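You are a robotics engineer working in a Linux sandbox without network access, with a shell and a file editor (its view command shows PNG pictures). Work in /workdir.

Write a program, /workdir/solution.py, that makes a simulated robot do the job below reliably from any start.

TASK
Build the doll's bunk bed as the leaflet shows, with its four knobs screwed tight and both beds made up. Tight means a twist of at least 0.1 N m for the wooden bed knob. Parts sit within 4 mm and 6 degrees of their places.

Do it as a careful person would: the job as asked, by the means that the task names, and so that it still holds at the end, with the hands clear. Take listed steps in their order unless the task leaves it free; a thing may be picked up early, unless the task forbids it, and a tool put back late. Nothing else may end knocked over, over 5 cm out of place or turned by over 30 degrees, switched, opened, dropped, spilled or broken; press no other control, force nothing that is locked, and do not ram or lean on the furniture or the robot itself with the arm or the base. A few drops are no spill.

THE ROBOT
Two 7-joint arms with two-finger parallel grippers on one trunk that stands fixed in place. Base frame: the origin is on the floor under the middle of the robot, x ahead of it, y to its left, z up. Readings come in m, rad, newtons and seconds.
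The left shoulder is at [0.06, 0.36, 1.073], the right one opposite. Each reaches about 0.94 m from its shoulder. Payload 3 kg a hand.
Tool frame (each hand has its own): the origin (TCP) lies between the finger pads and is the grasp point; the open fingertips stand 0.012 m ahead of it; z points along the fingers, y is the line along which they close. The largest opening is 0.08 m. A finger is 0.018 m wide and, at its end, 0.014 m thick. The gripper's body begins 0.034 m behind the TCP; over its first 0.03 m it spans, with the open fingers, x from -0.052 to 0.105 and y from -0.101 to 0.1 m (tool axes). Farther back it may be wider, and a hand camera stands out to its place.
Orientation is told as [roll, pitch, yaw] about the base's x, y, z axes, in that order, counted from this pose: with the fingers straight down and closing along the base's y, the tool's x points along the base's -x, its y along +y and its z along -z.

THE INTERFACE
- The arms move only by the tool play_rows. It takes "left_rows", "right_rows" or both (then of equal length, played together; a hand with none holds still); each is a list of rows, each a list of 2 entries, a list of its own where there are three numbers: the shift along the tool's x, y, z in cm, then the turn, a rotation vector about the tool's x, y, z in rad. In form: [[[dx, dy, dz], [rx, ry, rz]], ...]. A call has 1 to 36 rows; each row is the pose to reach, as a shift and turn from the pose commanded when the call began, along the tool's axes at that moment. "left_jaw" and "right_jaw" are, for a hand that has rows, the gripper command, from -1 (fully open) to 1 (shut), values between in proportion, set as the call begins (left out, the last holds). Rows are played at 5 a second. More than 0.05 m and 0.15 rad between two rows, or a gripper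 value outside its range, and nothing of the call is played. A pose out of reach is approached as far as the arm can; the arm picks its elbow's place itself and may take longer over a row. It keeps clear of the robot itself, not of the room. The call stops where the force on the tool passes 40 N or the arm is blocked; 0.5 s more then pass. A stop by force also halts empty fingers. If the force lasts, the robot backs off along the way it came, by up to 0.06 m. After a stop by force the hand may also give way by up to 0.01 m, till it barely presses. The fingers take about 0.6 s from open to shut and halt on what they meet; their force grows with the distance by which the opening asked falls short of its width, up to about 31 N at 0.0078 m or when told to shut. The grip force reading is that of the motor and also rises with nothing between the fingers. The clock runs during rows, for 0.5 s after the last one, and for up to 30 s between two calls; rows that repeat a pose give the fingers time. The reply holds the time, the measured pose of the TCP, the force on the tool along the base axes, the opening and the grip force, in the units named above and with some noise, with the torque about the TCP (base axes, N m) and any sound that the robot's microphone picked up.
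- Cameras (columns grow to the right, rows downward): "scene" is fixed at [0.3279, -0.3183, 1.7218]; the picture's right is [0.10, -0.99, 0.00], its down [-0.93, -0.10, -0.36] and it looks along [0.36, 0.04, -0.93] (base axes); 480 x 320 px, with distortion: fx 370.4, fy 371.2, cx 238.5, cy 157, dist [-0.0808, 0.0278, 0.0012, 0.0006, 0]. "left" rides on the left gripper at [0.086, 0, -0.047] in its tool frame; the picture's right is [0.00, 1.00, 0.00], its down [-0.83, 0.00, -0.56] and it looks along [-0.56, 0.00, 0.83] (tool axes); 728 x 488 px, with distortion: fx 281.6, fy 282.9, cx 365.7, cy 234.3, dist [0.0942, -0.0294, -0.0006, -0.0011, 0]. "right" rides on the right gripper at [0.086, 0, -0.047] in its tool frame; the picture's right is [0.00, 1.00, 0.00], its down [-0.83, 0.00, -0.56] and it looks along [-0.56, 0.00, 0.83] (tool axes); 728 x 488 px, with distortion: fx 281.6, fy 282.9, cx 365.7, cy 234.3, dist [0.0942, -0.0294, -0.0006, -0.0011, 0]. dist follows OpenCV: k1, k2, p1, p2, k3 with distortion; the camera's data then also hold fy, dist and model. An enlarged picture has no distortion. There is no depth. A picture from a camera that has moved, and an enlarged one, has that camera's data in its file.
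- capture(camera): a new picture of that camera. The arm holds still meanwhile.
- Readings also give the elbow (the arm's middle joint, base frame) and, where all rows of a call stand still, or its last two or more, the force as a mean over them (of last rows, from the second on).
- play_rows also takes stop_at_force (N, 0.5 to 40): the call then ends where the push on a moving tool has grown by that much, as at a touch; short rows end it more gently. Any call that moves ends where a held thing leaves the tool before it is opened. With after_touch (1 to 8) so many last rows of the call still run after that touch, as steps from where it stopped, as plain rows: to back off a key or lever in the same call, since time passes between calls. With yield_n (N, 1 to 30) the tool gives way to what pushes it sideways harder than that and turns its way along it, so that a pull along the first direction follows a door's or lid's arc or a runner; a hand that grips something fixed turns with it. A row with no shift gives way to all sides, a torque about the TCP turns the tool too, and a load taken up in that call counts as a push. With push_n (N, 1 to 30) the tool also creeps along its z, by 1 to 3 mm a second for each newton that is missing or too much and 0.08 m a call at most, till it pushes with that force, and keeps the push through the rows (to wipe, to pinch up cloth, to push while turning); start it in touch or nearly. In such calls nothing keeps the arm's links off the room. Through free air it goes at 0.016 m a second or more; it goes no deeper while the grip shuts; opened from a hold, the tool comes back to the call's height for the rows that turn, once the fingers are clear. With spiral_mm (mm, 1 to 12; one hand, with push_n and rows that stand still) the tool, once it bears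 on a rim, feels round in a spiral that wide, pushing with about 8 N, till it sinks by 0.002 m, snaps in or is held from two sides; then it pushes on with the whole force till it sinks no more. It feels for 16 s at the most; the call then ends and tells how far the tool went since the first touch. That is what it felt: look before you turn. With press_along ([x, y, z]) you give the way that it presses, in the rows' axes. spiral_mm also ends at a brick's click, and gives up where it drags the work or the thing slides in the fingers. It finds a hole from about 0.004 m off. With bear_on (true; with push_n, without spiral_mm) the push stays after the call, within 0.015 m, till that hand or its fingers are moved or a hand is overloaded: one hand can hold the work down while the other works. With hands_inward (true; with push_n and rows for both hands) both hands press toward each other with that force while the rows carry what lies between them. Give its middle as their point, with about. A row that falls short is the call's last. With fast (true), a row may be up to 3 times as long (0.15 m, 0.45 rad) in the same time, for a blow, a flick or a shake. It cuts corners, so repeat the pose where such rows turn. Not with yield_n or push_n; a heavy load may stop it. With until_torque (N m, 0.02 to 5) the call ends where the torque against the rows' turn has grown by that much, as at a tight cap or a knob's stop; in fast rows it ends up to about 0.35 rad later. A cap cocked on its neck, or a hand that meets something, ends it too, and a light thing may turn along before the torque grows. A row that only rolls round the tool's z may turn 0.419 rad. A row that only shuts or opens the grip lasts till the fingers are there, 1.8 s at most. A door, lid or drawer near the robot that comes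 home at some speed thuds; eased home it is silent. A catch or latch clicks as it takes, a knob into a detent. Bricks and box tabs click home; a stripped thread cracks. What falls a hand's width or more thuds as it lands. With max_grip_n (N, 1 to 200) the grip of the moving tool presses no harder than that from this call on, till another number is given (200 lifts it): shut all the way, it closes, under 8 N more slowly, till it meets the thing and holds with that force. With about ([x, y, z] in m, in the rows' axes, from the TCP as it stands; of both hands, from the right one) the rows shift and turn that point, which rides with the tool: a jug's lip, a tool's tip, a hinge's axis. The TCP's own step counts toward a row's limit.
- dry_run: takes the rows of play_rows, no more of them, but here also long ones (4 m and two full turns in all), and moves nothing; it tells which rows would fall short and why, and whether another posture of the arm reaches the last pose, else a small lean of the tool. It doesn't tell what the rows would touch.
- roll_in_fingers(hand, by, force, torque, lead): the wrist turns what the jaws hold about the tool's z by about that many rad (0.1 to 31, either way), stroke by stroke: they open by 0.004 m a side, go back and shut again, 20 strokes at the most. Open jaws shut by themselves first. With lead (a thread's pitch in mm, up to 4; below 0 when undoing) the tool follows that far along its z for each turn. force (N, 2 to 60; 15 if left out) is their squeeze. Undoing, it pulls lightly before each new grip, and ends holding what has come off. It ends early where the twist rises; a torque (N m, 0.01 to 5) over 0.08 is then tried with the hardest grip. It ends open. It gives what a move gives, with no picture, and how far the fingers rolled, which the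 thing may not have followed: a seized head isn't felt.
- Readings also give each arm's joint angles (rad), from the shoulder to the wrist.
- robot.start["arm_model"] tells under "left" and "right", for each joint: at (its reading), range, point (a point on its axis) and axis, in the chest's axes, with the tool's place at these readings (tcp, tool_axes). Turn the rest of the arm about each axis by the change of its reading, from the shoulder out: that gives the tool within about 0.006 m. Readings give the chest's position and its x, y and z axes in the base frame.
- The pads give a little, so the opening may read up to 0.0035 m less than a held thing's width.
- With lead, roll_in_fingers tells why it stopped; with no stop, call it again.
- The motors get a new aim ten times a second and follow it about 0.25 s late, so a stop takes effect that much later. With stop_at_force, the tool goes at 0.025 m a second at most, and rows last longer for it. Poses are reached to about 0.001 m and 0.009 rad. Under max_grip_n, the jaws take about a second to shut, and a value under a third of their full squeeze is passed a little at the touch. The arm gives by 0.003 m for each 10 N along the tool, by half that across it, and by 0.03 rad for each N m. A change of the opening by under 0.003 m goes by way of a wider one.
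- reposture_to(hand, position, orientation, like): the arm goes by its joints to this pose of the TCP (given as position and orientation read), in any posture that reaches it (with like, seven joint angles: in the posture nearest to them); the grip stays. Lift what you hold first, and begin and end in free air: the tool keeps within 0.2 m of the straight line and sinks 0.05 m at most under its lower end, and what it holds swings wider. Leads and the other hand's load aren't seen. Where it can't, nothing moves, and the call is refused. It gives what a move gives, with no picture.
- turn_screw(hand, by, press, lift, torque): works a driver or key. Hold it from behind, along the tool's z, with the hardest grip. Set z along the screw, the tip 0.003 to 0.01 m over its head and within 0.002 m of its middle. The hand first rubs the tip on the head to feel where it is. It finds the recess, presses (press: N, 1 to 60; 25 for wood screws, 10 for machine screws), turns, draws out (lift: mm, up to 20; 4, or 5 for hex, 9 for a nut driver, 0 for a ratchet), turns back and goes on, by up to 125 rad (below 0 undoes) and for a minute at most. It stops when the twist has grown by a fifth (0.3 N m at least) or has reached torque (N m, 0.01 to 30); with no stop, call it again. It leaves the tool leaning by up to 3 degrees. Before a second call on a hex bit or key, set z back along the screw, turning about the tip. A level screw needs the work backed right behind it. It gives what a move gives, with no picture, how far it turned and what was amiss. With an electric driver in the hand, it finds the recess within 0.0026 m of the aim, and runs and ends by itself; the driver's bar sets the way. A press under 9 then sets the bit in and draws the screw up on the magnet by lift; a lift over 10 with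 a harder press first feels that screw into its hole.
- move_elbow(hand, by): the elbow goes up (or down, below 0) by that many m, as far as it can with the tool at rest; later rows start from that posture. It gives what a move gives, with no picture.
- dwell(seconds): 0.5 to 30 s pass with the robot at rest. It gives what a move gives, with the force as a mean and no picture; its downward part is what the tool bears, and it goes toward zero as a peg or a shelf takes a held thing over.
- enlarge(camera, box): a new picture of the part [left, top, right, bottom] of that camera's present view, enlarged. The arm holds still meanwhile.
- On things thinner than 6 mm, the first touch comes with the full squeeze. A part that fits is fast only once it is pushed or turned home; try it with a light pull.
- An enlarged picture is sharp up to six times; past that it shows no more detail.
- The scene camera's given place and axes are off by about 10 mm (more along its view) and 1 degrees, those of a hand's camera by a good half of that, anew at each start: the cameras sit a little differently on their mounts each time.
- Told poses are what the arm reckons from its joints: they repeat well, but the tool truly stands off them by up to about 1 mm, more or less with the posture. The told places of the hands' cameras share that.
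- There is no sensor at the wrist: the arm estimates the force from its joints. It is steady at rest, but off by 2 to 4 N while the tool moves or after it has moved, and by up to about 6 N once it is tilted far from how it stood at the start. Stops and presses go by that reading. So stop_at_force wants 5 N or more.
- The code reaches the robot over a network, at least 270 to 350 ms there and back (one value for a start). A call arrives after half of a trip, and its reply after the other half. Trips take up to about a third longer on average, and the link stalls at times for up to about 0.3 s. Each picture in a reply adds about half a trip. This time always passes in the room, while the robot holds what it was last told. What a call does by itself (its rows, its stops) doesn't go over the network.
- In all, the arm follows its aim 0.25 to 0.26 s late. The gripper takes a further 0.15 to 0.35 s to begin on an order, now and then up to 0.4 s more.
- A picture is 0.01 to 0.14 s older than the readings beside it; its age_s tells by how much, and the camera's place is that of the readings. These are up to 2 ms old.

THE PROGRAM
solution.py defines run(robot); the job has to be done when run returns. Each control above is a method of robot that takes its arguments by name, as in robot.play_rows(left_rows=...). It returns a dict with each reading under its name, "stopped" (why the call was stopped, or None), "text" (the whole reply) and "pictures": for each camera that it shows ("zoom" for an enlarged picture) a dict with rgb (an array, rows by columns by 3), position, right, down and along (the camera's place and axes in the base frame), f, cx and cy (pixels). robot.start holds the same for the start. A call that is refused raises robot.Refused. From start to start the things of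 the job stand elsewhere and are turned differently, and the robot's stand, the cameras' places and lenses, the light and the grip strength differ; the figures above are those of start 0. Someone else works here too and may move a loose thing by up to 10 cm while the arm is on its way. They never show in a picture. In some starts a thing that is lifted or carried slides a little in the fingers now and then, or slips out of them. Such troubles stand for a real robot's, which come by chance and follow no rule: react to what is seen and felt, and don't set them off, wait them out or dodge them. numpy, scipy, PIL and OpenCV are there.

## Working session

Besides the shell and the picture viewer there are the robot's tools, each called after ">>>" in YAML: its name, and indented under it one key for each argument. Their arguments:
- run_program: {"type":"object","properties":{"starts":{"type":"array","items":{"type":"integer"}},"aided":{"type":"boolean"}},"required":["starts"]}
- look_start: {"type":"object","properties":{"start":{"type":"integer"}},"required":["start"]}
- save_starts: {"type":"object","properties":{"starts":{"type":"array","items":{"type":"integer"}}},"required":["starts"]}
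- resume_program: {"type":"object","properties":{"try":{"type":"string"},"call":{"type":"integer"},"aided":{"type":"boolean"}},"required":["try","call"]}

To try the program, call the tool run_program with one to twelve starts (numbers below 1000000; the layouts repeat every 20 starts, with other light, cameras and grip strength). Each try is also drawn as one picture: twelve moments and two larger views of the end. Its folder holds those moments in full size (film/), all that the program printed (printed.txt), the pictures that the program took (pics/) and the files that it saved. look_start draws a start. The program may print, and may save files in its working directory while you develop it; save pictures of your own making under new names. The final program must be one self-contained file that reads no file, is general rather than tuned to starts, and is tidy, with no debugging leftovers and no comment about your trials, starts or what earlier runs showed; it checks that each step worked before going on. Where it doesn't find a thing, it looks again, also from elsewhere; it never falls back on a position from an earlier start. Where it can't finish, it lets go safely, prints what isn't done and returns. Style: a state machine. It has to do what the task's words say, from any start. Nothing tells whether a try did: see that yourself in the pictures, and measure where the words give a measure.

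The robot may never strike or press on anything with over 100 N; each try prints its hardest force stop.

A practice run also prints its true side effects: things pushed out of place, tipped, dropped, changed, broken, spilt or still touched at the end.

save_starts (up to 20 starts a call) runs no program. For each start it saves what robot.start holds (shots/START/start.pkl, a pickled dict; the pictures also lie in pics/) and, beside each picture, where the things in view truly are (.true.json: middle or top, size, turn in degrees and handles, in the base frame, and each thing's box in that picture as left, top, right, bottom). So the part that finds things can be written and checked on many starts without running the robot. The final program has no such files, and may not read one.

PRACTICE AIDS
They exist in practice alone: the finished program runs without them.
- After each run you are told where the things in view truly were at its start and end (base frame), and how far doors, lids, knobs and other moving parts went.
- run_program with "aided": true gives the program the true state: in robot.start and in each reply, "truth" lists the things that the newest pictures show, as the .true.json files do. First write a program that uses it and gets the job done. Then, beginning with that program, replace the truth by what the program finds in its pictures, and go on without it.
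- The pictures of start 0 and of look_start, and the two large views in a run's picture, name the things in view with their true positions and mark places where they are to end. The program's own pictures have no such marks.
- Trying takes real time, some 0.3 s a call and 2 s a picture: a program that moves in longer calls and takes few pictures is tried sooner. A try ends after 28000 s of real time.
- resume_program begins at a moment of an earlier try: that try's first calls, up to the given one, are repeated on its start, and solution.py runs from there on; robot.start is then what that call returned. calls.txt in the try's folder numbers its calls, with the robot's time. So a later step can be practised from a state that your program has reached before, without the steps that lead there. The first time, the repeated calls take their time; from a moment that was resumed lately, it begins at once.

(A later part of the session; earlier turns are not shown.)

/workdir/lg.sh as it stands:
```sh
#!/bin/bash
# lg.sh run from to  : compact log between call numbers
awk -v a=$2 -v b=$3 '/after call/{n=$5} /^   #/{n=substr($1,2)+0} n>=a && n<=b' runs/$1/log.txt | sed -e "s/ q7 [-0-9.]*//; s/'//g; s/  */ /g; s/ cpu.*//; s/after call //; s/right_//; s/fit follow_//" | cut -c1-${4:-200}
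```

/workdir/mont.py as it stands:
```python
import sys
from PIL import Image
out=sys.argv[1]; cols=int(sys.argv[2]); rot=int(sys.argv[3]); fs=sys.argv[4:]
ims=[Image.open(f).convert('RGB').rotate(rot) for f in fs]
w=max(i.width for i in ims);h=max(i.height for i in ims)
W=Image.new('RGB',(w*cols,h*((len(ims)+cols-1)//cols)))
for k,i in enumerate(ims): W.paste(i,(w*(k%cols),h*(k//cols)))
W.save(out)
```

```bash
cd /workdir; ./lg.sh 018_start3 226 500 250
```

```text
 #227 t=544.7 r 1 {} [ 89.7 -10. 169.5] wr 150 w 38.4 F [1.0, 2.6, 2.4] Tz -0.02 
 #228 t=546.7 r 6 {stop_at_force: 8} [ 88.7 -11. 147.1] wr 150 w 38.4 F [0.0, 3.2, 2.8] Tz -0.02 
 #229 t=548.1 r 1 {max_grip_n: 200, jaw: 1.0} [ 89.1 -10.6 146.2] wr 150 w 21.3 F [0.7, 3.6, 1.3] Tz -0.06 
 #230 t=549.3 r 2 {} [ 89. -10.7 146.3] wr 154 w 21.3 F [1.8, 1.9, 1.9] Tz -0.04 
 #231 t=550.3 r 1 {} [ 89.1 -10.5 146.2] wr 154 w 21.3 F [0.8, 0.8, 6.0] Tz -0.04 
 #232 t=555.5 r 22 {until_torque: 0.22} [ 89.2 -10.5 145.1] wr -141 w 21.3 F [0.0, -1.4, 2.7] Tz -0.01 
 #233 t=556.9 r 1 {jaw: 0.2} [ 89. -10.8 143.2] wr -141 w 32.3 F [1.0, 0.0, 2.2] Tz 0.0 
 #234 t=557.9 r 1 {} [ 88.7 -10.7 146.7] wr -141 w 32.3 F [1.4, -0.9, 1.2] Tz 0.04 
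 #235 t=561.3 r 13 {} [ 88.5 -10.3 147.2] wr 151 w 32.3 F [1.0, 1.9, 1.6] Tz -0.14 
 #236 t=562.3 r 1 {} [ 89. -10.5 146.6] wr 150 w 32.3 F [0.8, 2.0, 0.1] Tz -0.09 
 #237 t=563.7 r 1 {max_grip_n: 200, jaw: 1.0} [ 89.1 -10.9 146.8] wr 150 w 20.9 F [0.9, 2.3, 0.4] Tz -0.06 
 #238 t=564.9 r 2 {} [ 89.3 -10.4 146.7] wr 153 w 20.9 F [1.3, 2.4, 0.4] Tz -0.01 
 #239 t=566.0 r 1 {} [ 89.4 -10. 146.6] wr 153 w 20.9 F [0.4, 2.6, 4.7] Tz 0.0 
 #240 t=571.2 r 22 {until_torque: 0.22} [ 89.4 -10.1 145. ] wr -142 w 20.5 F [0.6, 0.3, 7.6] Tz 0.02 
 #241 t=573.0 r 1 {jaw: 0.2} [ 89.7 -9.6 145.3] wr -142 w 31.5 F [1.6, 0.4, 0.9] Tz 0.01 
 #242 t=574.0 r 1 {} [ 88.4 -11.3 144. ] wr -142 w 31.5 F [1.2, 1.5, 2.3] Tz -0.03 
 #243 t=575.0 r 1 {} [ 88.8 -10. 147.5] wr -142 w 31.5 F [1.7, 2.1, -0.8] Tz -0.03 
 #244 t=578.6 r 13 {} [ 89.2 -10.3 147. ] wr 150 w 31.5 F [2.0, 0.9, 1.4] Tz -0.09 
 #245 t=579.7 r 1 {} [ 88.7 -10.5 147.2] wr 150 w 31.5 F [2.3, 2.1, 1.8] Tz -0.1 
 #246 t=580.9 r 1 {max_grip_n: 200, jaw: 1.0} [ 88.5 -10.6 147.4] wr 150 w 21.3 F [2.1, 1.5, 1.2] Tz -0.08 
 #247 t=582.1 r 2 {} [ 88.3 -10.7 147.4] wr 154 w 21.3 F [3.0, 0.6, 2.6] Tz 0.0 
 #248 t=583.1 r 1 {} [ 88.8 -10.2 147.3] wr 154 w 21.3 F [0.9, 1.3, 5.4] Tz -0.01 
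 #249 t=586.9 r 22 {until_torque: 0.22} [ 88.8 -10. 145.7] wr -4 w 20.5 F [3.0, -1.0, 1.9] Tz -0.1 stopped in row 14 (right hand): the torque grew by the amount asked; the commanded pose is now the measured one 
 #250 t=588.6 r 1 {jaw: 0.2} [ 88.8 -10.2 145.8] wr -4 w 31.5 F [3.0, 0.2, -0.3] Tz -0.18 
 #251 t=589.6 r 1 {} [ 88.7 -10.2 146.9] wr -4 w 31.5 F [1.3, 0.6, -0.3] Tz -0.18 
 #252 t=601.8 r roll_in_fingers {hand: right, by: 1.5, force: 30, torque: 0.22} [ 89.4 -9.5 147.8] wr -11 w 33.1 F [1.1, 2.8, 1.9] Tz -0.11 the twist at the wrist rose to the torque asked for [fingers rolled: 0.035, strokes: 2]
 #253 t=603.6 r 5 {} [ 89.5 -9.5 185.3] wr -11 w 33.1 F [0.0, 1.6, 2.1] Tz -0.07 
 #254 t=608.5 r 20 {jaw: 0.05} [ 91.5 61.9 178.7] wr 143 w 38.4 F [0.5, 1.2, 0.5] Tz -0.05 
 #255 t=609.9 r 3 {jaw: 0.05} [ 90.5 66.3 173. ] wr 150 w 38.4 F [0.3, 1.8, 3.6] Tz -0.02 
 bed upper frame v[256] sup 0.88 [ 1.1 29.4 113.9 0. 0. -2.4] moved [ 0.1 -0.8 -0. 0. 0. -0.7]
 #257 t=611.9 r 1 {} [ 91.5 62.6 168.9] wr 150 w 38.4 F [2.7, 1.2, 0.8] Tz -0.06 
 #258 t=613.9 r 6 {stop_at_force: 8} [ 92. 63.4 147.3] wr 150 w 38.4 F [2.1, 1.9, 2.3] Tz -0.08 
 #259 t=615.3 r 1 {max_grip_n: 200, jaw: 1.0} [ 92.1 64.2 147.7] wr 150 w 20.1 F [1.8, 1.6, 1.4] Tz -0.05 
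 #260 t=616.5 r 2 {} [ 91.9 63.9 147.7] wr 154 w 20.1 F [1.9, 1.0, 2.2] Tz 0.02 
 #261 t=617.5 r 1 {} [ 91.9 64.2 147.6] wr 154 w 20.1 F [1.6, 0.8, 6.8] Tz 0.04 
 #262 t=622.7 r 22 {until_torque: 0.22} [ 92.2 64.3 146.4] wr -141 w 20.1 F [0.5, 1.2, 6.7] Tz -0.16 
 #263 t=624.5 r 1 {jaw: 0.2} [ 92.5 64.8 146.5] wr -141 w 32.3 F [2.2, 1.2, 1.1] Tz -0.16 
 #264 t=625.5 r 1 {} [ 90.9 62.8 144.8] wr -141 w 32.3 F [1.5, 0.5, 1.6] Tz -0.1 
 #265 t=628.9 r 13 {} [ 90.8 62.6 144.9] wr 151 w 32.3 F [1.2, 1.0, 1.9] Tz 0.0 
 #266 t=630.0 r 1 {} [ 91.6 64.3 146.9] wr 150 w 32.3 F [2.3, 2.9, 2.0] Tz -0.07 
 #267 t=631.4 r 1 {max_grip_n: 200, jaw: 1.0} [ 91.3 64. 147.4] wr 150 w 21.3 F [1.3, 2.7, 1.6] Tz -0.09 
 #268 t=632.6 r 2 {} [ 91.9 63.9 147.4] wr 153 w 21.3 F [2.1, 1.3, 1.0] Tz -0.15 
 #269 t=633.6 r 1 {} [ 92. 64.1 147.5] wr 153 w 21.3 F [0.9, 1.0, 4.0] Tz -0.16 
 #270 t=638.8 r 22 {until_torque: 0.22} [ 92.5 64.2 146.1] wr -141 w 21.3 F [0.6, -0.7, 6.3] Tz -0.04 
 #271 t=641.0 r 1 {jaw: 0.2} [ 92.2 64.1 146.3] wr -141 w 32.3 F [0.9, -0.1, 1.1] Tz -0.06 
 #272 t=642.0 r 1 {} [ 90.7 63.7 144.7] wr -141 w 32.3 F [1.0, 0.5, 1.9] Tz -0.09 
 #273 t=645.4 r 13 {} [ 90.4 64. 144.9] wr 150 w 32.3 F [1.3, 0.7, 0.2] Tz -0.17 
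 #274 t=646.4 r 1 {} [ 91.8 63.2 147.6] wr 149 w 32.3 F [1.4, 1.1, 1.0] Tz -0.06 
 #275 t=647.8 r 1 {max_grip_n: 200, jaw: 1.0} [ 92.1 63. 146.7] wr 149 w 20.5 F [0.9, 1.3, 1.9] Tz -0.02 
 #276 t=649.0 r 2 {} [ 92.3 63. 146.7] wr 154 w 20.5 F [3.0, 2.2, 1.6] Tz -0.02 
 #277 t=650.0 r 1 {} [ 92.4 63.4 146.7] wr 154 w 20.5 F [1.8, 1.1, 5.9] Tz -0.01 
 #278 t=655.7 r 22 {until_torque: 0.22} [ 91.6 62.8 144.5] wr -102 w 20.9 F [2.2, 1.1, 1.8] Tz 0.13 stopped in row 21 (right hand): the torque grew by the amount asked; the commanded pose is now the measured one 
 #279 t=657.1 r 1 {jaw: 0.2} [ 91.6 62.6 144.7] wr -102 w 31.5 F [1.5, 0.3, 0.7] Tz 0.07 
 #280 t=658.1 r 1 {} [ 92.3 63.1 146.9] wr -102 w 31.5 F [1.1, 1.0, 0.2] Tz 0.02 
 #281 t=682.4 r roll_in_fingers {hand: right, by: 1.5, force: 30, torque: 0.22} [ 92. 63.9 147.7] wr -103 w 32.7 F [2.0, 1.2, 1.7] Tz 0.08 the twist at the wrist rose to the torque asked for [fingers rolled: 0.681, strokes: 3]
 #282 t=684.3 r 5 {} [ 92.3 64.3 185.8] wr -103 w 32.7 F [1.1, 2.0, 0.0] Tz 0.03 
 #283 t=686.1 l 5 {} [-81.1 32.2 184.1] wr 41 w 0.0 F [-1.0, -1.1, -1.8] Tz 0.09 
 #284 t=687.1 l 1 {} [-79.2 31.1 190.6] wr 40 w 0.0 F [-0.9, 0.9, -1.2] Tz 0.15 
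 #285 t=690.1 l 11 {} [-128.8 34.5 184.7] wr 90 w 0.0 F [0.3, -0.4, -1.1] Tz -0.09 
 #286 t=695.4 r 22 {jaw: 1.0} [ 84.8 31.7 183.1] wr 51 w 0.0 F [0.7, 0.9, 1.8] Tz 0.0 
 #287 t=697.4 r 6 {jaw: 1.0} [ 82. 26. 173.7] wr 79 w 0.0 F [2.9, 1.7, 0.3] Tz 0.17 
 #288 t=700.1 r 10 {stop_at_force: 6.0} [ 82.9 25.9 146. ] wr 79 w 0.0 F [-0.3, 0.7, 3.4] Tz 0.05 stopped in row 9 (right hand): the force on the tool changed by as much as was asked; the commanded pose now lies on the rows lin 
 #289 t=702.1 r 6 {push_n: 10, bear_on: True} [ 83.2 26. 146. ] wr 79 w 0.0 F [-2.7, 0.4, 9.6] Tz 0.03 
 #290 t=705.0 l 10 {left_jaw: 0.05} [-89.5 -5.2 174.2] wr 150 w 38.0 F [-0.2, 0.1, -0.4] Tz -0.19 
 #291 t=707.2 l 7 {stop_at_force: 8} [-89.2 -4.2 146.7] wr 150 w 38.0 F [-0.3, -0.2, -0.4] Tz 0.02 
 #292 t=708.6 l 1 {max_grip_n: 200, left_jaw: 1.0} [-88.8 -4.2 147.2] wr 150 w 21.3 F [2.6, -2.8, 0.2] Tz -0.07 
 #293 t=709.8 l 2 {} [-88.8 -4.7 147.2] wr 154 w 21.3 F [1.2, 0.2, -2.2] Tz -0.23 
 #294 t=710.8 l 1 {} [-88.7 -4.7 147.1] wr 154 w 21.3 F [-0.7, 1.0, 3.7] Tz -0.26 
 #295 t=716.0 l 22 {until_torque: 0.22} [-89.3 -4.7 146.3] wr -141 w 21.3 F [-0.1, 0.0, 3.7] Tz 0.01 
 #296 t=718.1 l 1 {left_jaw: 0.2} [-89.4 -4.9 146.6] wr -141 w 32.3 F [0.2, -0.2, -0.4] Tz -0.07 
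 #297 t=719.1 l 1 {} [-89.4 -4.9 143.9] wr -141 w 32.3 F [-1.0, -0.4, 1.0] Tz 0.0 
 #298 t=720.1 l 1 {} [-88.7 -4.5 147.4] wr -141 w 32.3 F [0.5, 0.2, -1.1] Tz -0.14 
 #299 t=723.5 l 13 {} [-88.5 -4.2 147.6] wr 151 w 32.3 F [0.1, 0.4, -0.3] Tz -0.11 
 #300 t=724.6 l 1 {} [-89.5 -5.4 147.3] wr 149 w 32.3 F [-0.7, -0.2, -0.1] Tz -0.17 
 #301 t=726.0 l 1 {max_grip_n: 200, left_jaw: 1.0} [-89.3 -5.3 147.5] wr 149 w 20.1 F [0.8, -1.5, 0.2] Tz -0.12 
 #302 t=727.2 l 2 {} [-89.4 -5.1 147.5] wr 153 w 20.1 F [0.2, -0.1, -1.2] Tz -0.17 
 #303 t=728.2 l 1 {} [-89.1 -5.1 147.4] wr 153 w 20.1 F [-1.1, -0.1, 3.8] Tz -0.11 
 #304 t=733.4 l 22 {until_torque: 0.22} [-89. -5.4 146.8] wr -142 w 20.1 F [1.1, 0.6, 3.4] Tz -0.08 
 #305 t=735.2 l 1 {left_jaw: 0.2} [-89.2 -5.4 147.1] wr -142 w 32.3 F [-0.6, 0.9, -1.7] Tz -0.11 
 #306 t=736.2 l 1 {} [-90.6 -5. 143.8] wr -142 w 32.3 F [0.2, 1.1, -1.3] Tz -0.01 
 #307 t=737.2 l 1 {} [-88.5 -4.7 147.7] wr -141 w 32.3 F [0.2, 1.8, -1.0] Tz 0.07 
 #308 t=740.6 l 13 {} [-88.2 -4.6 147.4] wr 150 w 32.3 F [0.1, -0.6, -0.8] Tz -0.05 
 #309 t=741.6 l 1 {} [-90.4 -4.6 147.8] wr 150 w 32.3 F [-0.8, 0.7, -1.5] Tz -0.11 
 #310 t=743.0 l 1 {max_grip_n: 200, left_jaw: 1.0} [-90.2 -4.4 147.9] wr 150 w 21.3 F [1.5, 0.0, -1.9] Tz -0.11 
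 #311 t=744.3 l 2 {} [-90.2 -4.8 147.9] wr 153 w 21.3 F [0.5, 0.2, 0.9] Tz -0.15 
 #312 t=745.3 l 1 {} [-90.1 -4.8 147.8] wr 153 w 21.3 F [-0.2, 1.5, 4.1] Tz -0.06 
 #313 t=751.7 l 22 {until_torque: 0.22} [-90.2 -4.7 144.6] wr -141 w 20.5 F [-0.5, -0.8, 2.2] Tz -0.02 
 #314 t=753.1 l 1 {left_jaw: 0.2} [-90.7 -4.9 143.3] wr -141 w 32.3 F [0.5, -1.5, -0.5] Tz -0.02 
 #315 t=754.1 l 1 {} [-88.6 -4.6 148.1] wr -141 w 32.3 F [-0.6, -0.1, -2.1] Tz -0.05 
 #316 t=757.5 l 13 {} [-88.5 -4.4 147.6] wr 150 w 32.3 F [-0.3, -1.6, -1.1] Tz -0.1 
 #317 t=758.5 l 1 {} [-89. -4.9 148. ] wr 149 w 32.3 F [-1.1, -0.6, -2.0] Tz -0.15 
 #318 t=759.9 l 1 {max_grip_n: 200, left_jaw: 1.0} [-89.5 -4.8 147. ] wr 149 w 21.3 F [-0.4, -1.2, -0.6] Tz 0.02 
 #319 t=761.1 l 2 {} [-89.5 -4.7 147. ] wr 153 w 21.3 F [0.7, -1.8, -1.6] Tz -0.2 
 #320 t=762.1 l 1 {} [-89.6 -4.7 147. ] wr 153 w 21.3 F [-0.8, 0.3, 3.6] Tz -0.15 
 #321 t=768.8 l 22 {until_torque: 0.22} [-90.6 -4.9 143.7] wr -111 w 20.5 F [1.3, -0.8, -0.2] Tz -0.14 stopped in row 21 (left hand): the torque grew by the amount asked; the commanded pose is now the measured one 
 #322 t=770.0 l 1 {left_jaw: 0.2} [-90.8 -5.1 143.8] wr -111 w 32.3 F [-0.3, 0.0, -0.3] Tz -0.12 
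 #323 t=771.0 l 1 {} [-89. -4.9 148. ] wr -111 w 32.3 F [-0.3, -0.1, -2.0] Tz -0.2 
 #324 t=786.0 l roll_in_fingers {hand: left, by: 1.5, force: 30, torque: 0.22} [-89.6 -4. 148.5] wr -157 w 32.3 F [-0.6, -1.5, -2.7] Tz -0.11 the twist at the wrist rose to the torque asked for [fingers rolled: 0.681, strokes: 2]
 #325 t=787.8 l 5 {} [-90. -4.3 185.8] wr -157 w 32.3 F [0.0, -1.4, -1.1] Tz -0.07 
 #326 t=792.7 l 20 {left_jaw: 0.05} [-87.9 33.7 182.9] wr -3 w 38.4 F [-0.6, -0.5, -1.5] Tz -0.08 
 #327 t=797.5 l 20 {left_jaw: 0.05} [-85.2 71.5 178.3] wr 150 w 38.4 F [0.0, -1.0, -1.3] Tz -0.12 
 #328 t=798.7 l 2 {left_jaw: 0.05} [-86.7 70.3 174.1] wr 150 w 38.4 F [-0.3, -1.6, -1.1] Tz -0.09 
 #329 t=800.9 l 7 {stop_at_force: 8} [-86.8 71.3 147.1] wr 150 w 38.4 F [-0.4, -0.3, -1.1] Tz -0.04 
 #330 t=802.3 l 1 {max_grip_n: 200, left_jaw: 1.0} [-86.5 71.7 147.4] wr 150 w 21.3 F [1.7, -0.1, 0.2] Tz -0.09 
 #331 t=803.5 l 2 {} [-86.5 71.5 147.4] wr 154 w 21.3 F [1.2, -1.1, -0.9] Tz -0.03 
 #332 t=804.5 l 1 {} [-86.3 71.4 147.3] wr 154 w 21.3 F [-0.6, 0.5, 4.3] Tz -0.05 
 #333 t=809.8 l 22 {until_torque: 0.22} [-85.8 71.8 146.1] wr -141 w 21.3 F [-0.7, 0.0, 3.4] Tz -0.04 
 #334 t=811.4 l 1 {left_jaw: 0.2} [-86. 71.7 146.3] wr -141 w 32.3 F [-1.5, -0.1, -1.2] Tz -0.09 
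 #335 t=812.4 l 1 {} [-86.7 70.9 144.3] wr -141 w 32.3 F [-1.7, 0.0, -1.2] Tz -0.04 
 #336 t=813.4 l 1 {} [-86.6 71.1 147.4] wr -141 w 32.3 F [-1.5, -0.1, -2.6] Tz -0.11 
 #337 t=816.8 l 13 {} [-86.5 71.2 147.6] wr 151 w 32.3 F [-0.7, -1.1, -0.8] Tz -0.12 
 #338 t=817.8 l 1 {} [-86. 70.7 147.6] wr 150 w 32.3 F [-1.2, -0.4, -1.2] Tz -0.17 
 #339 t=819.2 l 1 {max_grip_n: 200, left_jaw: 1.0} [-85.9 70.6 146.8] wr 149 w 20.1 F [-0.1, -0.2, 0.3] Tz -0.1 
 #340 t=820.4 l 2 {} [-85.8 70.4 146.8] wr 153 w 20.1 F [0.3, -1.3, -1.6] Tz -0.02 
 #341 t=821.4 l 1 {} [-85.6 70.5 146.7] wr 153 w 20.1 F [-0.6, 0.1, 3.3] Tz -0.01 
 #342 t=826.9 l 22 {until_torque: 0.22} [-85.3 70.9 145.9] wr -142 w 20.1 F [0.5, -0.3, 3.9] Tz -0.07 
 #343 t=829.0 l 1 {left_jaw: 0.2} [-85.5 70.9 146.1] wr -142 w 32.3 F [0.0, 0.5, -1.3] Tz -0.09 
 #344 t=830.0 l 1 {} [-87. 70.7 145. ] wr -142 w 32.3 F [-0.6, -0.8, -1.7] Tz -0.08 
 #345 t=833.4 l 13 {} [-86.5 70.9 144.5] wr 151 w 32.3 F [1.0, -0.7, -2.7] Tz -0.15 
 #346 t=834.4 l 1 {} [-86.4 71.6 147.5] wr 149 w 32.3 F [-1.2, -1.5, -1.7] Tz -0.08 
 #347 t=835.6 l 1 {max_grip_n: 200, left_jaw: 1.0} [-86.5 71.3 148. ] wr 149 w 21.3 F [0.2, -1.6, -0.9] Tz -0.17 
 #348 t=836.8 l 2 {} [-86.5 71.3 148. ] wr 153 w 21.3 F [0.9, -0.4, -2.1] Tz -0.07 
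 #349 t=837.8 l 1 {} [-86.2 71.3 147.9] wr 153 w 21.3 F [0.7, 0.7, 2.4] Tz -0.17 
 #350 t=844.2 l 22 {until_torque: 0.22} [-86.1 71.9 145.2] wr -141 w 21.3 F [2.0, -0.8, -0.9] Tz 0.02 stopped in row 22 (left hand): the torque grew by the amount asked; the commanded pose is now the measured one 
 #351 t=845.6 l 1 {left_jaw: 0.2} [-86.3 71.8 145.4] wr -141 w 32.3 F [0.0, -0.6, -2.1] Tz 0.01 
 #352 t=846.7 l 1 {} [-86.4 71.1 146.6] wr -141 w 32.3 F [-0.2, -0.9, -1.7] Tz -0.17 
 #353 t=864.8 l roll_in_fingers {hand: left, by: 1.5, force: 30, torque: 0.22} [-86.6 71.2 147.4] wr -86 w 33.1 F [-0.1, -1.4, -1.0] Tz -0.09 the twist at the wrist rose to the torque asked for [fingers rolled: 0.017, strokes: 2]
 #354 t=866.7 l 5 {} [-86.9 71.2 186.2] wr -86 w 33.1 F [-0.6, 0.4, -0.9] Tz -0.01 
 #355 t=868.5 r 5 {} [ 82.6 26.3 184.1] wr 79 w 0.0 F [1.0, 2.3, -0.2] Tz 0.12 
 #356 t=869.5 r 1 {} [ 83.5 25.7 188.1] wr 79 w 0.0 F [0.6, 2.4, 1.4] Tz 0.14 
 #357 t=875.3 l 25 {} [-632.2 245.9 369.4] wr 23 w 33.1 F [-0.2, -0.8, -1.2] Tz -0.05 
 #358 t=876.5 l 2 {} [-685. 265.9 374.6] wr 28 w 33.1 F [-0.5, -0.9, -0.8] Tz -0.15 
== choose 358 step mattress/4
== approach 358 step mattress/4
 #359 t=879.3 r 9 {jaw: -0.95} [ 224.3 -108.9 60.9] wr 98 w 78.3 F [0.3, 2.2, 3.6] Tz -0.04 
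 part mattress v[360] sup 0.96 [ 225.3 -107.9 -1. 0. 0. 0.1] moved [ 1.1 0.7 0. 0. 0. -0. ]
== grasp 360 step mattress/4
 #361 t=880.9 r 1 {} [ 224.4 -108. 50.9] wr 98 w 78.3 F [2.5, 1.2, 1.8] Tz -0.15 
 #362 t=883.3 r 8 {stop_at_force: 8} [ 225.8 -107.7 21. ] wr 98 w 78.3 F [1.2, 0.7, 2.6] Tz -0.01 
 #363 t=885.7 r 1 {max_grip_n: 10, jaw: 1.0} [ 225.8 -107.9 21.3] wr 98 w 55.9 F [1.1, 0.9, 1.9] Tz 0.0 
 #364 t=887.3 r 4 {} [ 225.2 -108. 51.2] wr 98 w 55.9 F [1.8, 1.8, 0.0] Tz -0.11 
== carry 364 step mattress/4
 #365 t=891.0 r 14 {} [ -0.1 -15. 179.8] wr 75 w 55.9 F [1.3, 2.2, 3.2] Tz -0.2 
== align 365 step mattress/4
 held mattress v[366] sup 0.96 [ -0.4 -14.4 158.6 -0.1 -0. -2.3] moved [0.3 0.6 1.2 0.1 0. 0. ]
 bed upper frame v[366] sup 0.88 [ 1. 30.7 114.4 0. 0. -2.2] moved [-0.2 1.3 0.5 0. 0. 0.1]
 #367 t=893.4 r 4 {} [ 2.1 29.5 179.5] wr 73 w 55.9 F [2.5, 2.6, 3.3] Tz -0.07 
 #368 t=895.4 r 6 {stop_at_force: 8} [ 1.1 30.2 158.2] wr 73 w 55.9 F [1.2, 3.5, 2.5] Tz 0.04 
 held mattress v[369] sup 0.97 [ 0.7 30.9 137.1 -0. -0. -2.3] moved [-0. 0.1 0. 0. -0. -0. ]
== seat 369 step mattress/4
 #370 t=898.2 r 6 {stop_at_force: 6} [ 1.1 30.3 143.4] wr 73 w 55.9 F [1.4, 1.6, 3.6] Tz 0.02 stopped in row 6 (right hand): the force on the tool changed by as much as was asked; the commanded pose now lies on the rows lin 
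== release 370 step mattress/4
 #371 t=899.6 r 1 {jaw: -0.7} [ 1.1 30.4 143.5] wr 73 w 67.6 F [1.7, 1.4, 2.7] Tz 0.0 
 #372 t=901.5 r 5 {} [ 1.3 29.8 177.8] wr 73 w 67.6 F [0.0, 1.6, 0.2] Tz -0.14 
== check 372 step mattress/4
 bed upper frame v[373] sup 0.96 [ 0.8 31. 113.5 0. 0. -2.3] moved [-0.3 0.3 -0.4 0. 0. -0.1]
 fit check mattress v[373] sup 0.88 [ 0.5 31. 118.5 0. 0. -2.2] moved [-0.2 0. 0. 0. 0. 0.2]
== choose 373 step purple pillow/3
== approach 373 step purple pillow/3
 #374 t=906.5 r 16 {jaw: -0.2} [ 350.4 -107.7 36.5] wr 14 w 47.9 F [3.4, 2.6, -0.6] Tz -0.04 
 part purple pillow v[375] sup 0.97 [ 351.7 -108.7 -1. -0. -0. -179.9] moved [-0.6 0.5 0. 0. 0. 0.1]
== grasp 375 step purple pillow/3
 #376 t=908.1 r 1 {} [ 352.1 -108.5 28. ] wr 14 w 47.9 F [1.7, 1.7, 1.4] Tz 0.0 
 #377 t=909.7 r 4 {stop_at_force: 8} [ 352.3 -109.5 13.4] wr 14 w 47.9 F [2.4, 3.0, 1.3] Tz -0.14 
 #378 t=912.3 r 1 {max_grip_n: 6, jaw: 1.0} [ 352.1 -109. 13.5] wr 14 w 27.7 F [1.7, 2.3, 1.9] Tz -0.17 
 #379 t=913.9 r 4 {} [ 352.1 -109. 42.9] wr 14 w 27.7 F [1.4, 1.3, -0.5] Tz -0.11 
== carry 379 step purple pillow/3
 #380 t=918.4 r 18 {} [-57.5 33.6 171.2] wr -22 w 27.7 F [2.0, 0.3, 1.6] Tz -0.07 
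== align 380 step purple pillow/3
 held purple pillow v[381] sup 0.96 [-57.4 34.3 157.1 0.3 -0.2 177.5] moved [-0.1 -0.3 0.5 0.1 0. -0. ]
 bed upper frame v[381] sup 0.95 [ 0.2 30.8 114.2 0. 0. -2.4] moved [-0.5 -0.2 0.3 0. 0. -0. ]
 #382 t=920.2 r 1 {} [-57. 31.7 171.4] wr -22 w 27.7 F [1.3, 1.6, 0.6] Tz -0.12 
 #383 t=921.6 r 3 {stop_at_force: 8} [-58.5 33.3 161.2] wr -22 w 27.7 F [1.2, 2.9, 2.0] Tz 0.07 
 held purple pillow v[384] sup 0.95 [-58.7 33.9 147. 0.2 0.1 178. ] moved [ 0.3 0.1 -0.2 0.2 -0. -0. ]
 bed upper frame v[384] sup 0.96 [ 0.2 30.7 114.2 0. 0. -2.4] moved [-0.1 -0.1 0.2 0. 0. 0. ]
== seat 384 step purple pillow/3
 #385 t=923.7 r 3 {stop_at_force: 6} [-57.6 32.6 155.9] wr -22 w 27.7 F [1.0, 2.8, 0.6] Tz 0.06 
== release 385 step purple pillow/3
 #386 t=924.9 r 1 {jaw: 0.0} [-57.3 32.4 154.8] wr -22 w 39.9 F [-0.3, 3.2, 1.4] Tz 0.01 
 #387 t=926.8 r 5 {} [-57.3 32.2 193.9] wr -22 w 39.9 F [1.8, 1.5, 0.8] Tz -0.08 
== check 387 step purple pillow/3
 bed upper frame v[388] sup 0.91 [ 0.4 30.6 114.1 0. 0. -2.4] moved [ 0.3 -0.1 0.2 0. 0. 0. ]
 fit check purple pillow v[388] sup 0.97 [-57.5 32.6 141.1 0. 0. 177.2] moved [-0.1 0.4 0. 0. 0. -0.4]
== choose 388 step ladder/2
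== approach 388 step ladder/2
 #389 t=931.1 r 10 {jaw: 0.62} [-327. -93.1 175.2] wr -47 w 14.8 F [1.0, 3.1, 1.3] Tz -0.03 
 part ladder v[390] sup 0.92 [-310.8 -85.3 -1. 0. 0. -0.5] moved [ 0.7 -0.3 0. 0. 0. 0.1]
== grasp 390 step ladder/2
 #391 t=932.8 r 1 {} [-326.3 -94.6 165. ] wr -47 w 14.8 F [0.7, 3.2, 2.2] Tz 0.08 
 #392 t=934.8 r 6 {stop_at_force: 8} [-325.8 -94.1 142.3] wr -46 w 14.8 F [2.4, 3.3, 1.3] Tz -0.1 
 #393 t=936.2 r 1 {max_grip_n: 200, jaw: 1.0} [-325.6 -94. 142.2] wr -46 w 5.3 F [2.7, 1.4, 2.3] Tz -0.11 
 #394 t=937.8 r 4 {} [-325.3 -94.2 171.8] wr -46 w 5.3 F [1.4, 2.2, -1.2] Tz 0.03 
== carry 394 step ladder/2
 #395 t=941.5 r 14 {} [ 34. -54.1 158.2] wr -10 w 5.3 F [1.9, 2.5, 1.7] Tz 0.0 
== align 395 step ladder/2
 held ladder v[396] sup 0.91 [ 49.7 -45.2 14.5 0.5 -0.1 -2.4] moved [-0.2 -0.1 -0.6 0.2 0.1 -0. ]
 bed upper frame v[396] sup 0.92 [ -0.4 31.1 114.5 0. 0. -2.5] moved [-0.9 0.5 0.5 0. 0. -0.1]
 #397 t=943.6 r 3 {} [ 35.9 -19.7 157.8] wr -11 w 5.3 F [0.9, 0.9, 0.9] Tz -0.09 
 held ladder v[398] sup 0.95 [ 51.2 -12.4 13.7 -0.3 -0. -2.3] moved [-0. 0.4 -0.2 0.1 -0. 0.1]
== seat 398 step ladder/2
 #399 t=946.2 r 6 {stop_at_force: 6} [ 36.1 -18.8 150.6] wr -12 w 5.3 F [-0.2, 0.0, 2.8] Tz -0.11 stopped in row 6 (right hand): the force on the tool changed by as much as was asked; the commanded pose now lies on the rows lin 
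 #400 t=949.0 r 10 {push_n: 9} [ 36.3 -19. 149.9] wr -12 w 5.3 F [-2.6, -2.0, 8.3] Tz -0.12 
 #401 t=966.6 r 10 {push_n: 9, spiral_mm: 2.5} [ 36. -16.5 140.2] wr -11 w 5.3 F [-0.1, 2.4, 10.8] Tz -0.06 [the right tool went since the first touch: [0.0018, 0.0019, -0.0031]]
== release 401 step ladder/2
 #402 t=968.4 r 1 {jaw: 0.65} [ 35.8 -16.5 140.2] wr -11 w 14.4 F [1.1, 1.4, 1.1] Tz -0.08 
 #403 t=970.3 r 5 {} [ 35.9 -17.3 174.1] wr -12 w 14.4 F [0.4, 2.8, 0.2] Tz 0.02 
 #404 t=971.3 r 1 {} [ 36.3 -16.5 177.2] wr -11 w 14.4 F [-0.3, 2.0, -1.2] Tz 0.02 
== check 404 step ladder/2
 bed upper frame v[405] sup 0.83 [ -3.1 33.2 114.1 0. 0. -3.8] moved [-2.8 2. 0.1 0. 0. -1.3]
 fit check ladder v[405] sup 0.82 [ 47.9 -10.1 -0.4 -0.3 1.2 -2.4] moved [ 0.7 0.1 0.5 -0.4 1.2 1.3]
== choose 405 step guard rail/1
== approach 405 step guard rail/1
 #406 t=976.1 r 16 {jaw: 0.43} [-176.4 -79.5 77.5] wr 63 w 22.4 F [1.3, 1.9, 3.3] Tz -0.04 
 part guard rail v[407] sup 0.67 [-175.7 -78.6 1. 0. 0. 0.3] moved [0.3 1. 0. 0. 0. 0.1]
== grasp 407 step guard rail/1
 #408 t=977.7 r 1 {} [-175.6 -78.8 67.6] wr 63 w 22.4 F [2.4, 1.1, 1.6] Tz 0.05 
 #409 t=980.1 r 8 {stop_at_force: 8} [-175.7 -79. 36.8] wr 63 w 22.4 F [0.5, 3.4, 2.0] Tz -0.07 
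 #410 t=981.5 r 1 {max_grip_n: 200, jaw: 1.0} [-175.6 -79.1 36.8] wr 63 w 6.5 F [1.1, 2.5, 1.2] Tz -0.04 
 #411 t=983.2 r 4 {} [-176.2 -79.1 67.5] wr 63 w 6.5 F [0.6, 2.1, 1.3] Tz -0.02 
== carry 411 step guard rail/1
 #412 t=986.5 r 12 {} [-28.8 0.4 200.4] wr 71 w 6.5 F [1.5, 1.8, 2.0] Tz -0.04 
== align 412 step guard rail/1
 held guard rail v[413] sup 0.96 [-29. 0.7 164.9 -0. 0.3 -3.8] moved [-0.1 0.3 0.3 -0. 0.2 0. ]
 bed upper frame v[413] sup 0.86 [ -1.1 34.4 113.6 0. 0. -2.2] moved [ 1.9 1.3 -0.4 0. 0. 1.5]
 #414 t=988.2 r 1 {} [-26.7 -0.2 200.8] wr 72 w 6.5 F [0.7, 0.8, 1.7] Tz -0.05 
 #415 t=990.6 r 8 {stop_at_force: 8} [-26.7 0.2 170.6] wr 72 w 6.5 F [1.3, 2.1, 2.5] Tz -0.02 
 held guard rail v[416] sup 0.86 [-26.7 0.6 135.1 0.1 0.2 -2.3] moved [ 0.1 0. 0. -0. 0.2 -0. ]
 bed upper frame v[416] sup 0.77 [ -1. 34.5 113.6 0. 0. -2.3] moved [ 0.1 0.1 -0.4 0. 0. -0.1]
== seat 416 step guard rail/1
 #417 t=993.9 r 7 {stop_at_force: 6} [-25.8 0.4 156.5] wr 72 w 6.5 F [2.1, 2.6, 1.0] Tz 0.02 stopped in row 7 (right hand): the force on the tool changed by as much as was asked; the commanded pose now lies on the rows lin 
== release 417 step guard rail/1
 #418 t=995.5 r 1 {jaw: 0.6} [-25.9 0.3 156.5] wr 72 w 16.3 F [1.5, 3.3, 0.9] Tz 0.01 
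 #419 t=997.3 r 5 {} [-26.3 -0.3 192.4] wr 72 w 16.3 F [1.7, 2.0, -0.3] Tz -0.08 
== check 419 step guard rail/1
 bed upper frame v[420] sup 0.81 [ -1.2 34.5 113.5 0. 0. -2.3] moved [-0.2 0. -0.4 0. 0. 0. ]
 fit check guard rail v[420] sup 0.60 [-26.7 0.5 120.5 -0. 0.1 -2.4] moved [-0.1 0. 0.9 -0. 0.1 -0.1]
== choose 420 step None/0
== finish 420 step None/0
 #421 t=1003.3 r 22 {} [ -49.9 -370.9 374.8] wr -28 w 16.3 F [2.5, 2.3, 0.4] Tz -0.01 
```

View /workdir/runs/018_start3/film.png

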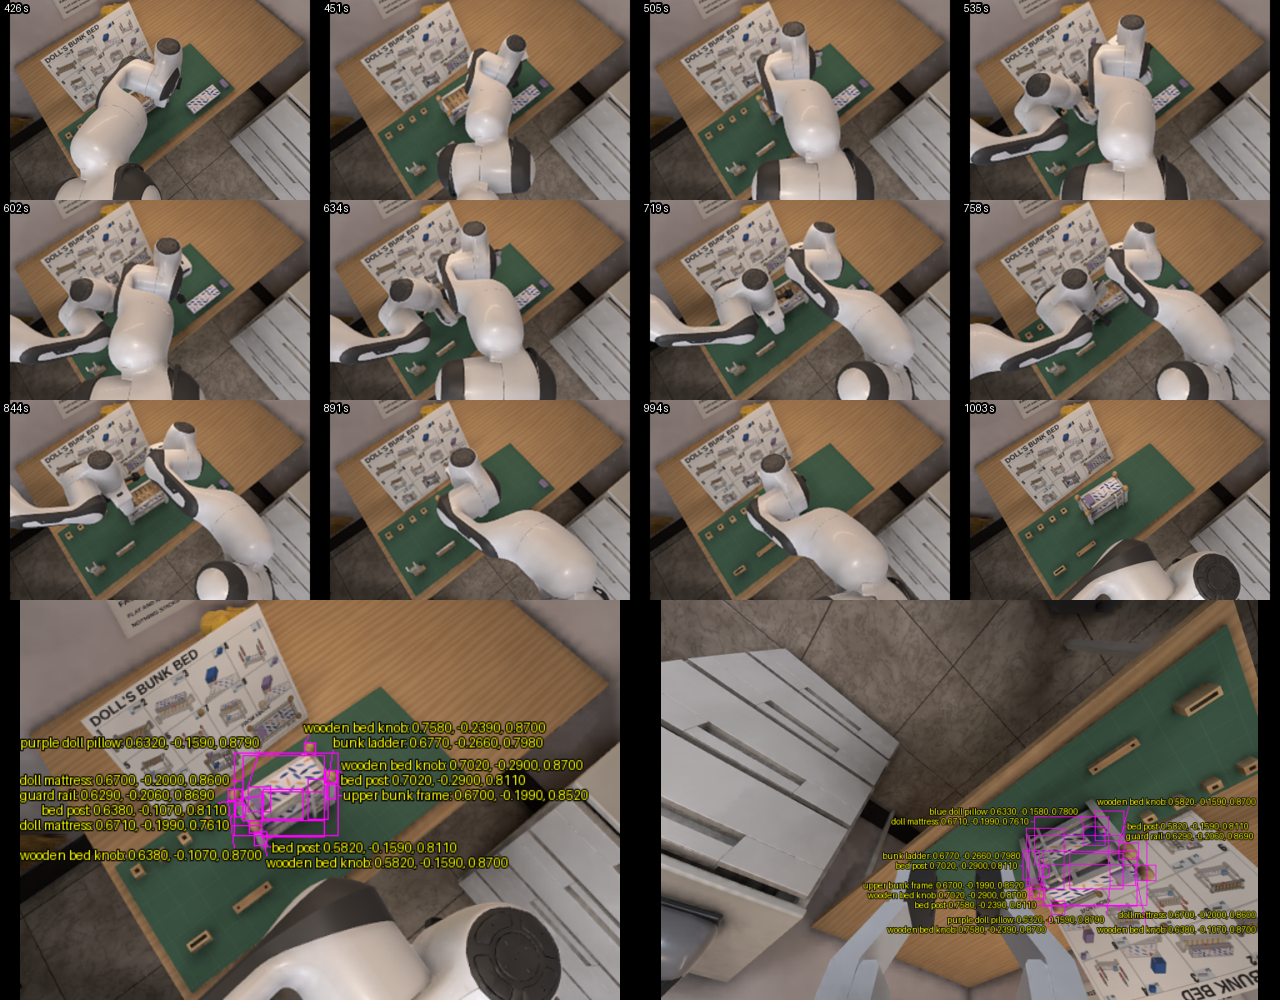

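```bash
cd /workdir; python mont.py pics/m1.png 2 0 runs/018_start3/v{396,398,405,407,416,420}.jpg; cat runs/018_start3/printed.txt | tail -5; grep -c leant runs/018_start3/log.txt
```

```text
The bunk bed is built.
t 1003.3 calls 421 cpu 9
0
```

View /workdir/pics/m1.png

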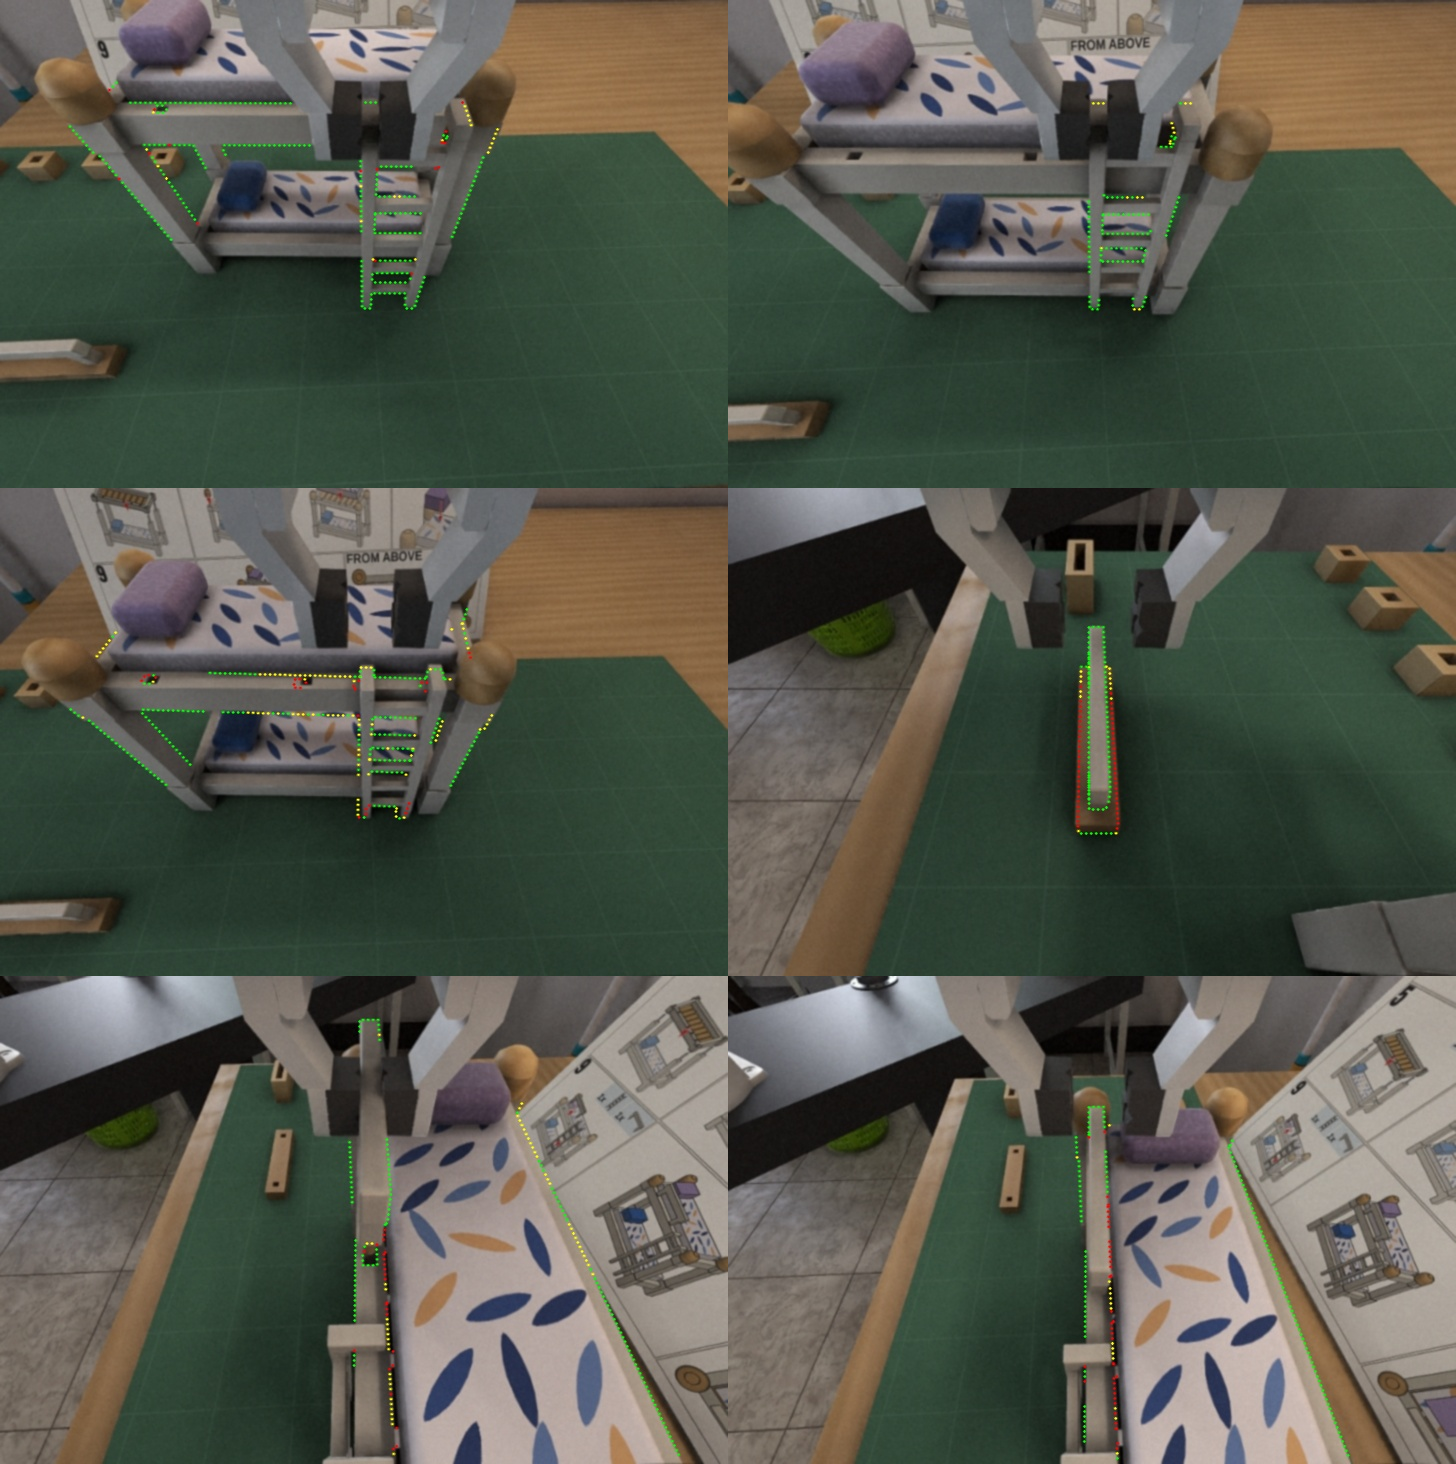

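```bash
cd /workdir; for r in 010 011 013; do echo "--- $r"; wc -l runs/${r}_start0/printed.txt; done; tail -60 runs/013_start0/printed.txt | cut -c1-220; cat shots/0/pics/000_scene.true.json | head -c 600
```

```text
--- 010
57 runs/010_start0/printed.txt
--- 011
61 runs/011_start0/printed.txt
--- 013
24 runs/013_start0/printed.txt
turn 0.3 None got 17.5 Fz -0.2 Tz [0.09] 0.09 0.021 {'frame': -45.0, ' post': -50.0, ' knob': -123.0} []
turn -0.08 None got -4.6 Fz -0.9 Tz [0.0] 0.0 0.021 {'frame': -45.0, ' post': -46.0, ' knob': -118.0} []
turn 0 None got 0.1 Fz 3.9 Tz [0.0] 0.0 0.021 {'frame': -45.0, ' post': -46.0, ' knob': -118.0} []
turn 1.75 None got 99.9 Fz 4.8 Tz [0.08, 0.03, 0.05, 0.01, 0.01] 0.036 0.021 {'frame': -45.0, ' post': -47.0, ' knob': 142.0} []
turn 0.06 None got 3.8 Fz 5.1 Tz [0.12, 0.08, 0.08, 0.1] 0.095 0.021 {'frame': -45.0, ' post': -47.0, ' knob': 138.0} []
turn 0.06 None got 3.2 Fz 4.1 Tz [0.11, 0.07, 0.09, 0.09] 0.09 0.021 {'frame': -45.0, ' post': -47.0, ' knob': 135.0} []
turn 0.06 None got 3.4 Fz 4.1 Tz [0.18, 0.19, 0.16, 0.18] 0.178 0.021 {'frame': -45.0, ' post': -47.0, ' knob': 132.0} []
turn 0.06 None got 3.4 Fz 4.3 Tz [0.19, 0.15, 0.17, 0.17] 0.17 0.021 {'frame': -45.0, ' post': -47.0, ' knob': 128.0} []
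turn 0.06 None got 3.5 Fz 3.1 Tz [0.17, 0.16, 0.14, 0.1] 0.143 0.021 {'frame': -45.0, ' post': -47.0, ' knob': 125.0} []
turn 0.06 None got 3.1 Fz 3.1 Tz [0.19, 0.14, 0.13, 0.18] 0.16 0.021 {'frame': -45.0, ' post': -47.0, ' knob': 122.0} []
turn 0.06 None got 3.1 Fz 3.2 Tz [0.18, 0.16, 0.19, 0.18] 0.178 0.021 {'frame': -45.0, ' post': -47.0, ' knob': 121.0} []
turn 0.06 None got 3.8 Fz 2.8 Tz [0.24, 0.24, 0.25, 0.25] 0.245 0.021 {'frame': -45.0, ' post': -47.0, ' knob': 120.0} []
turn 0 None got 0.0 Fz -0.2 Tz [0.04, 0.07, 0.08, 0.06] 0.062 0.03 {'frame': -45.0, ' post': -47.0, ' knob': 120.0} []
turn 0.7 0.2 got 35.7 Fz -0.9 Tz [-0.12, -0.08, -0.06] -0.087 0.0202 {'frame': -45.0, ' post': -47.0, ' knob': 107.0} ['stopped in row 8 (right hand): the torque grew by the amount asked; the commanded pose is now the me
turn -0.3 None got -17.8 Fz -1.2 Tz [0.03] 0.03 0.03 {'frame': -45.0, ' post': -47.0, ' knob': 107.0} []
turn 0.7 0.3 got 21.9 Fz 0.1 Tz [0.12, 0.14, 0.15] 0.137 0.0202 {'frame': -45.0, ' post': -47.0, ' knob': 102.0} ['stopped in row 7 (right hand): the torque grew by the amount asked; the commanded pose is now the me']
turn -0.3 None got -17.2 Fz -2.0 Tz [0.0] 0.0 0.03 {'frame': -45.0, ' post': -47.0, ' knob': 102.0} []
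turn 0.7 0.45 got 39.6 Fz 0.0 Tz [0.25, 0.21, 0.1] 0.187 0.0212 {'frame': -46.0, ' post': -47.0, ' knob': 100.0} []
turn -0.3 None got -17.0 Fz -0.2 Tz [0.03] 0.03 0.03 {'frame': -45.0, ' post': -47.0, ' knob': 100.0} []
['fingers rolled: 1.274', 'strokes: 2', 'stopped: the twist at the wrist rose to the torque asked for'] {'frame': -46.0, ' post': -48.0, ' knob': 99.0}
turn -0.04 None got -1.9 Fz 0.1 Tz [-0.09, -0.04, -0.01, 0.01] -0.032 0.0202 {'frame': -46.0, ' post': -48.0, ' knob': 99.0} []
turn -0.04 None got -1.8 Fz 0.8 Tz [-0.19, -0.18, -0.21, -0.19] -0.192 0.0202 {'frame': -46.0, ' post': -48.0, ' knob': 99.0} []
turn -0.04 None got -2.1 Fz 0.7 Tz [-0.22, -0.18, -0.21, -0.21] -0.205 0.0202 {'frame': -46.0, ' post': -48.0, ' knob': 101.0} []
turn -0.04 None got -2.4 Fz 0.8 Tz [-0.15, -0.16, -0.15, -0.13] -0.148 0.0202 {'frame': -46.0, ' post': -48.0, ' knob': 103.0} []
{"time_s": 0.0, "things": [{"name": "upper bunk frame", "centre": [0.898, -0.339, 0.737], "size": [0.194, 0.092, 0.016], "yaw": -45.0, "tilt": 0, "foot_top_z": [0.729, 0.745], "box": [235, 62, 305, 121]}, {"name": "bed post", "centre": [0.488, 0.099, 0.788], "size": [0.014, 0.014, 0.114], "yaw": -45.0, "tilt": 0, "foot_top_z": [0.731, 0.845], "box": [76, 201, 96, 214]}, {"name": "bed post", "centre": [0.53, 0.057, 0.788], "size": [0.014, 0.014, 0.114], "yaw": -45.0, "tilt": 0, "foot_top_z": [0.731, 0.845], "box": [98, 187, 115, 201]}, {"name": "bed post", "centre": [0.573, 0.014, 0.788], "size
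```

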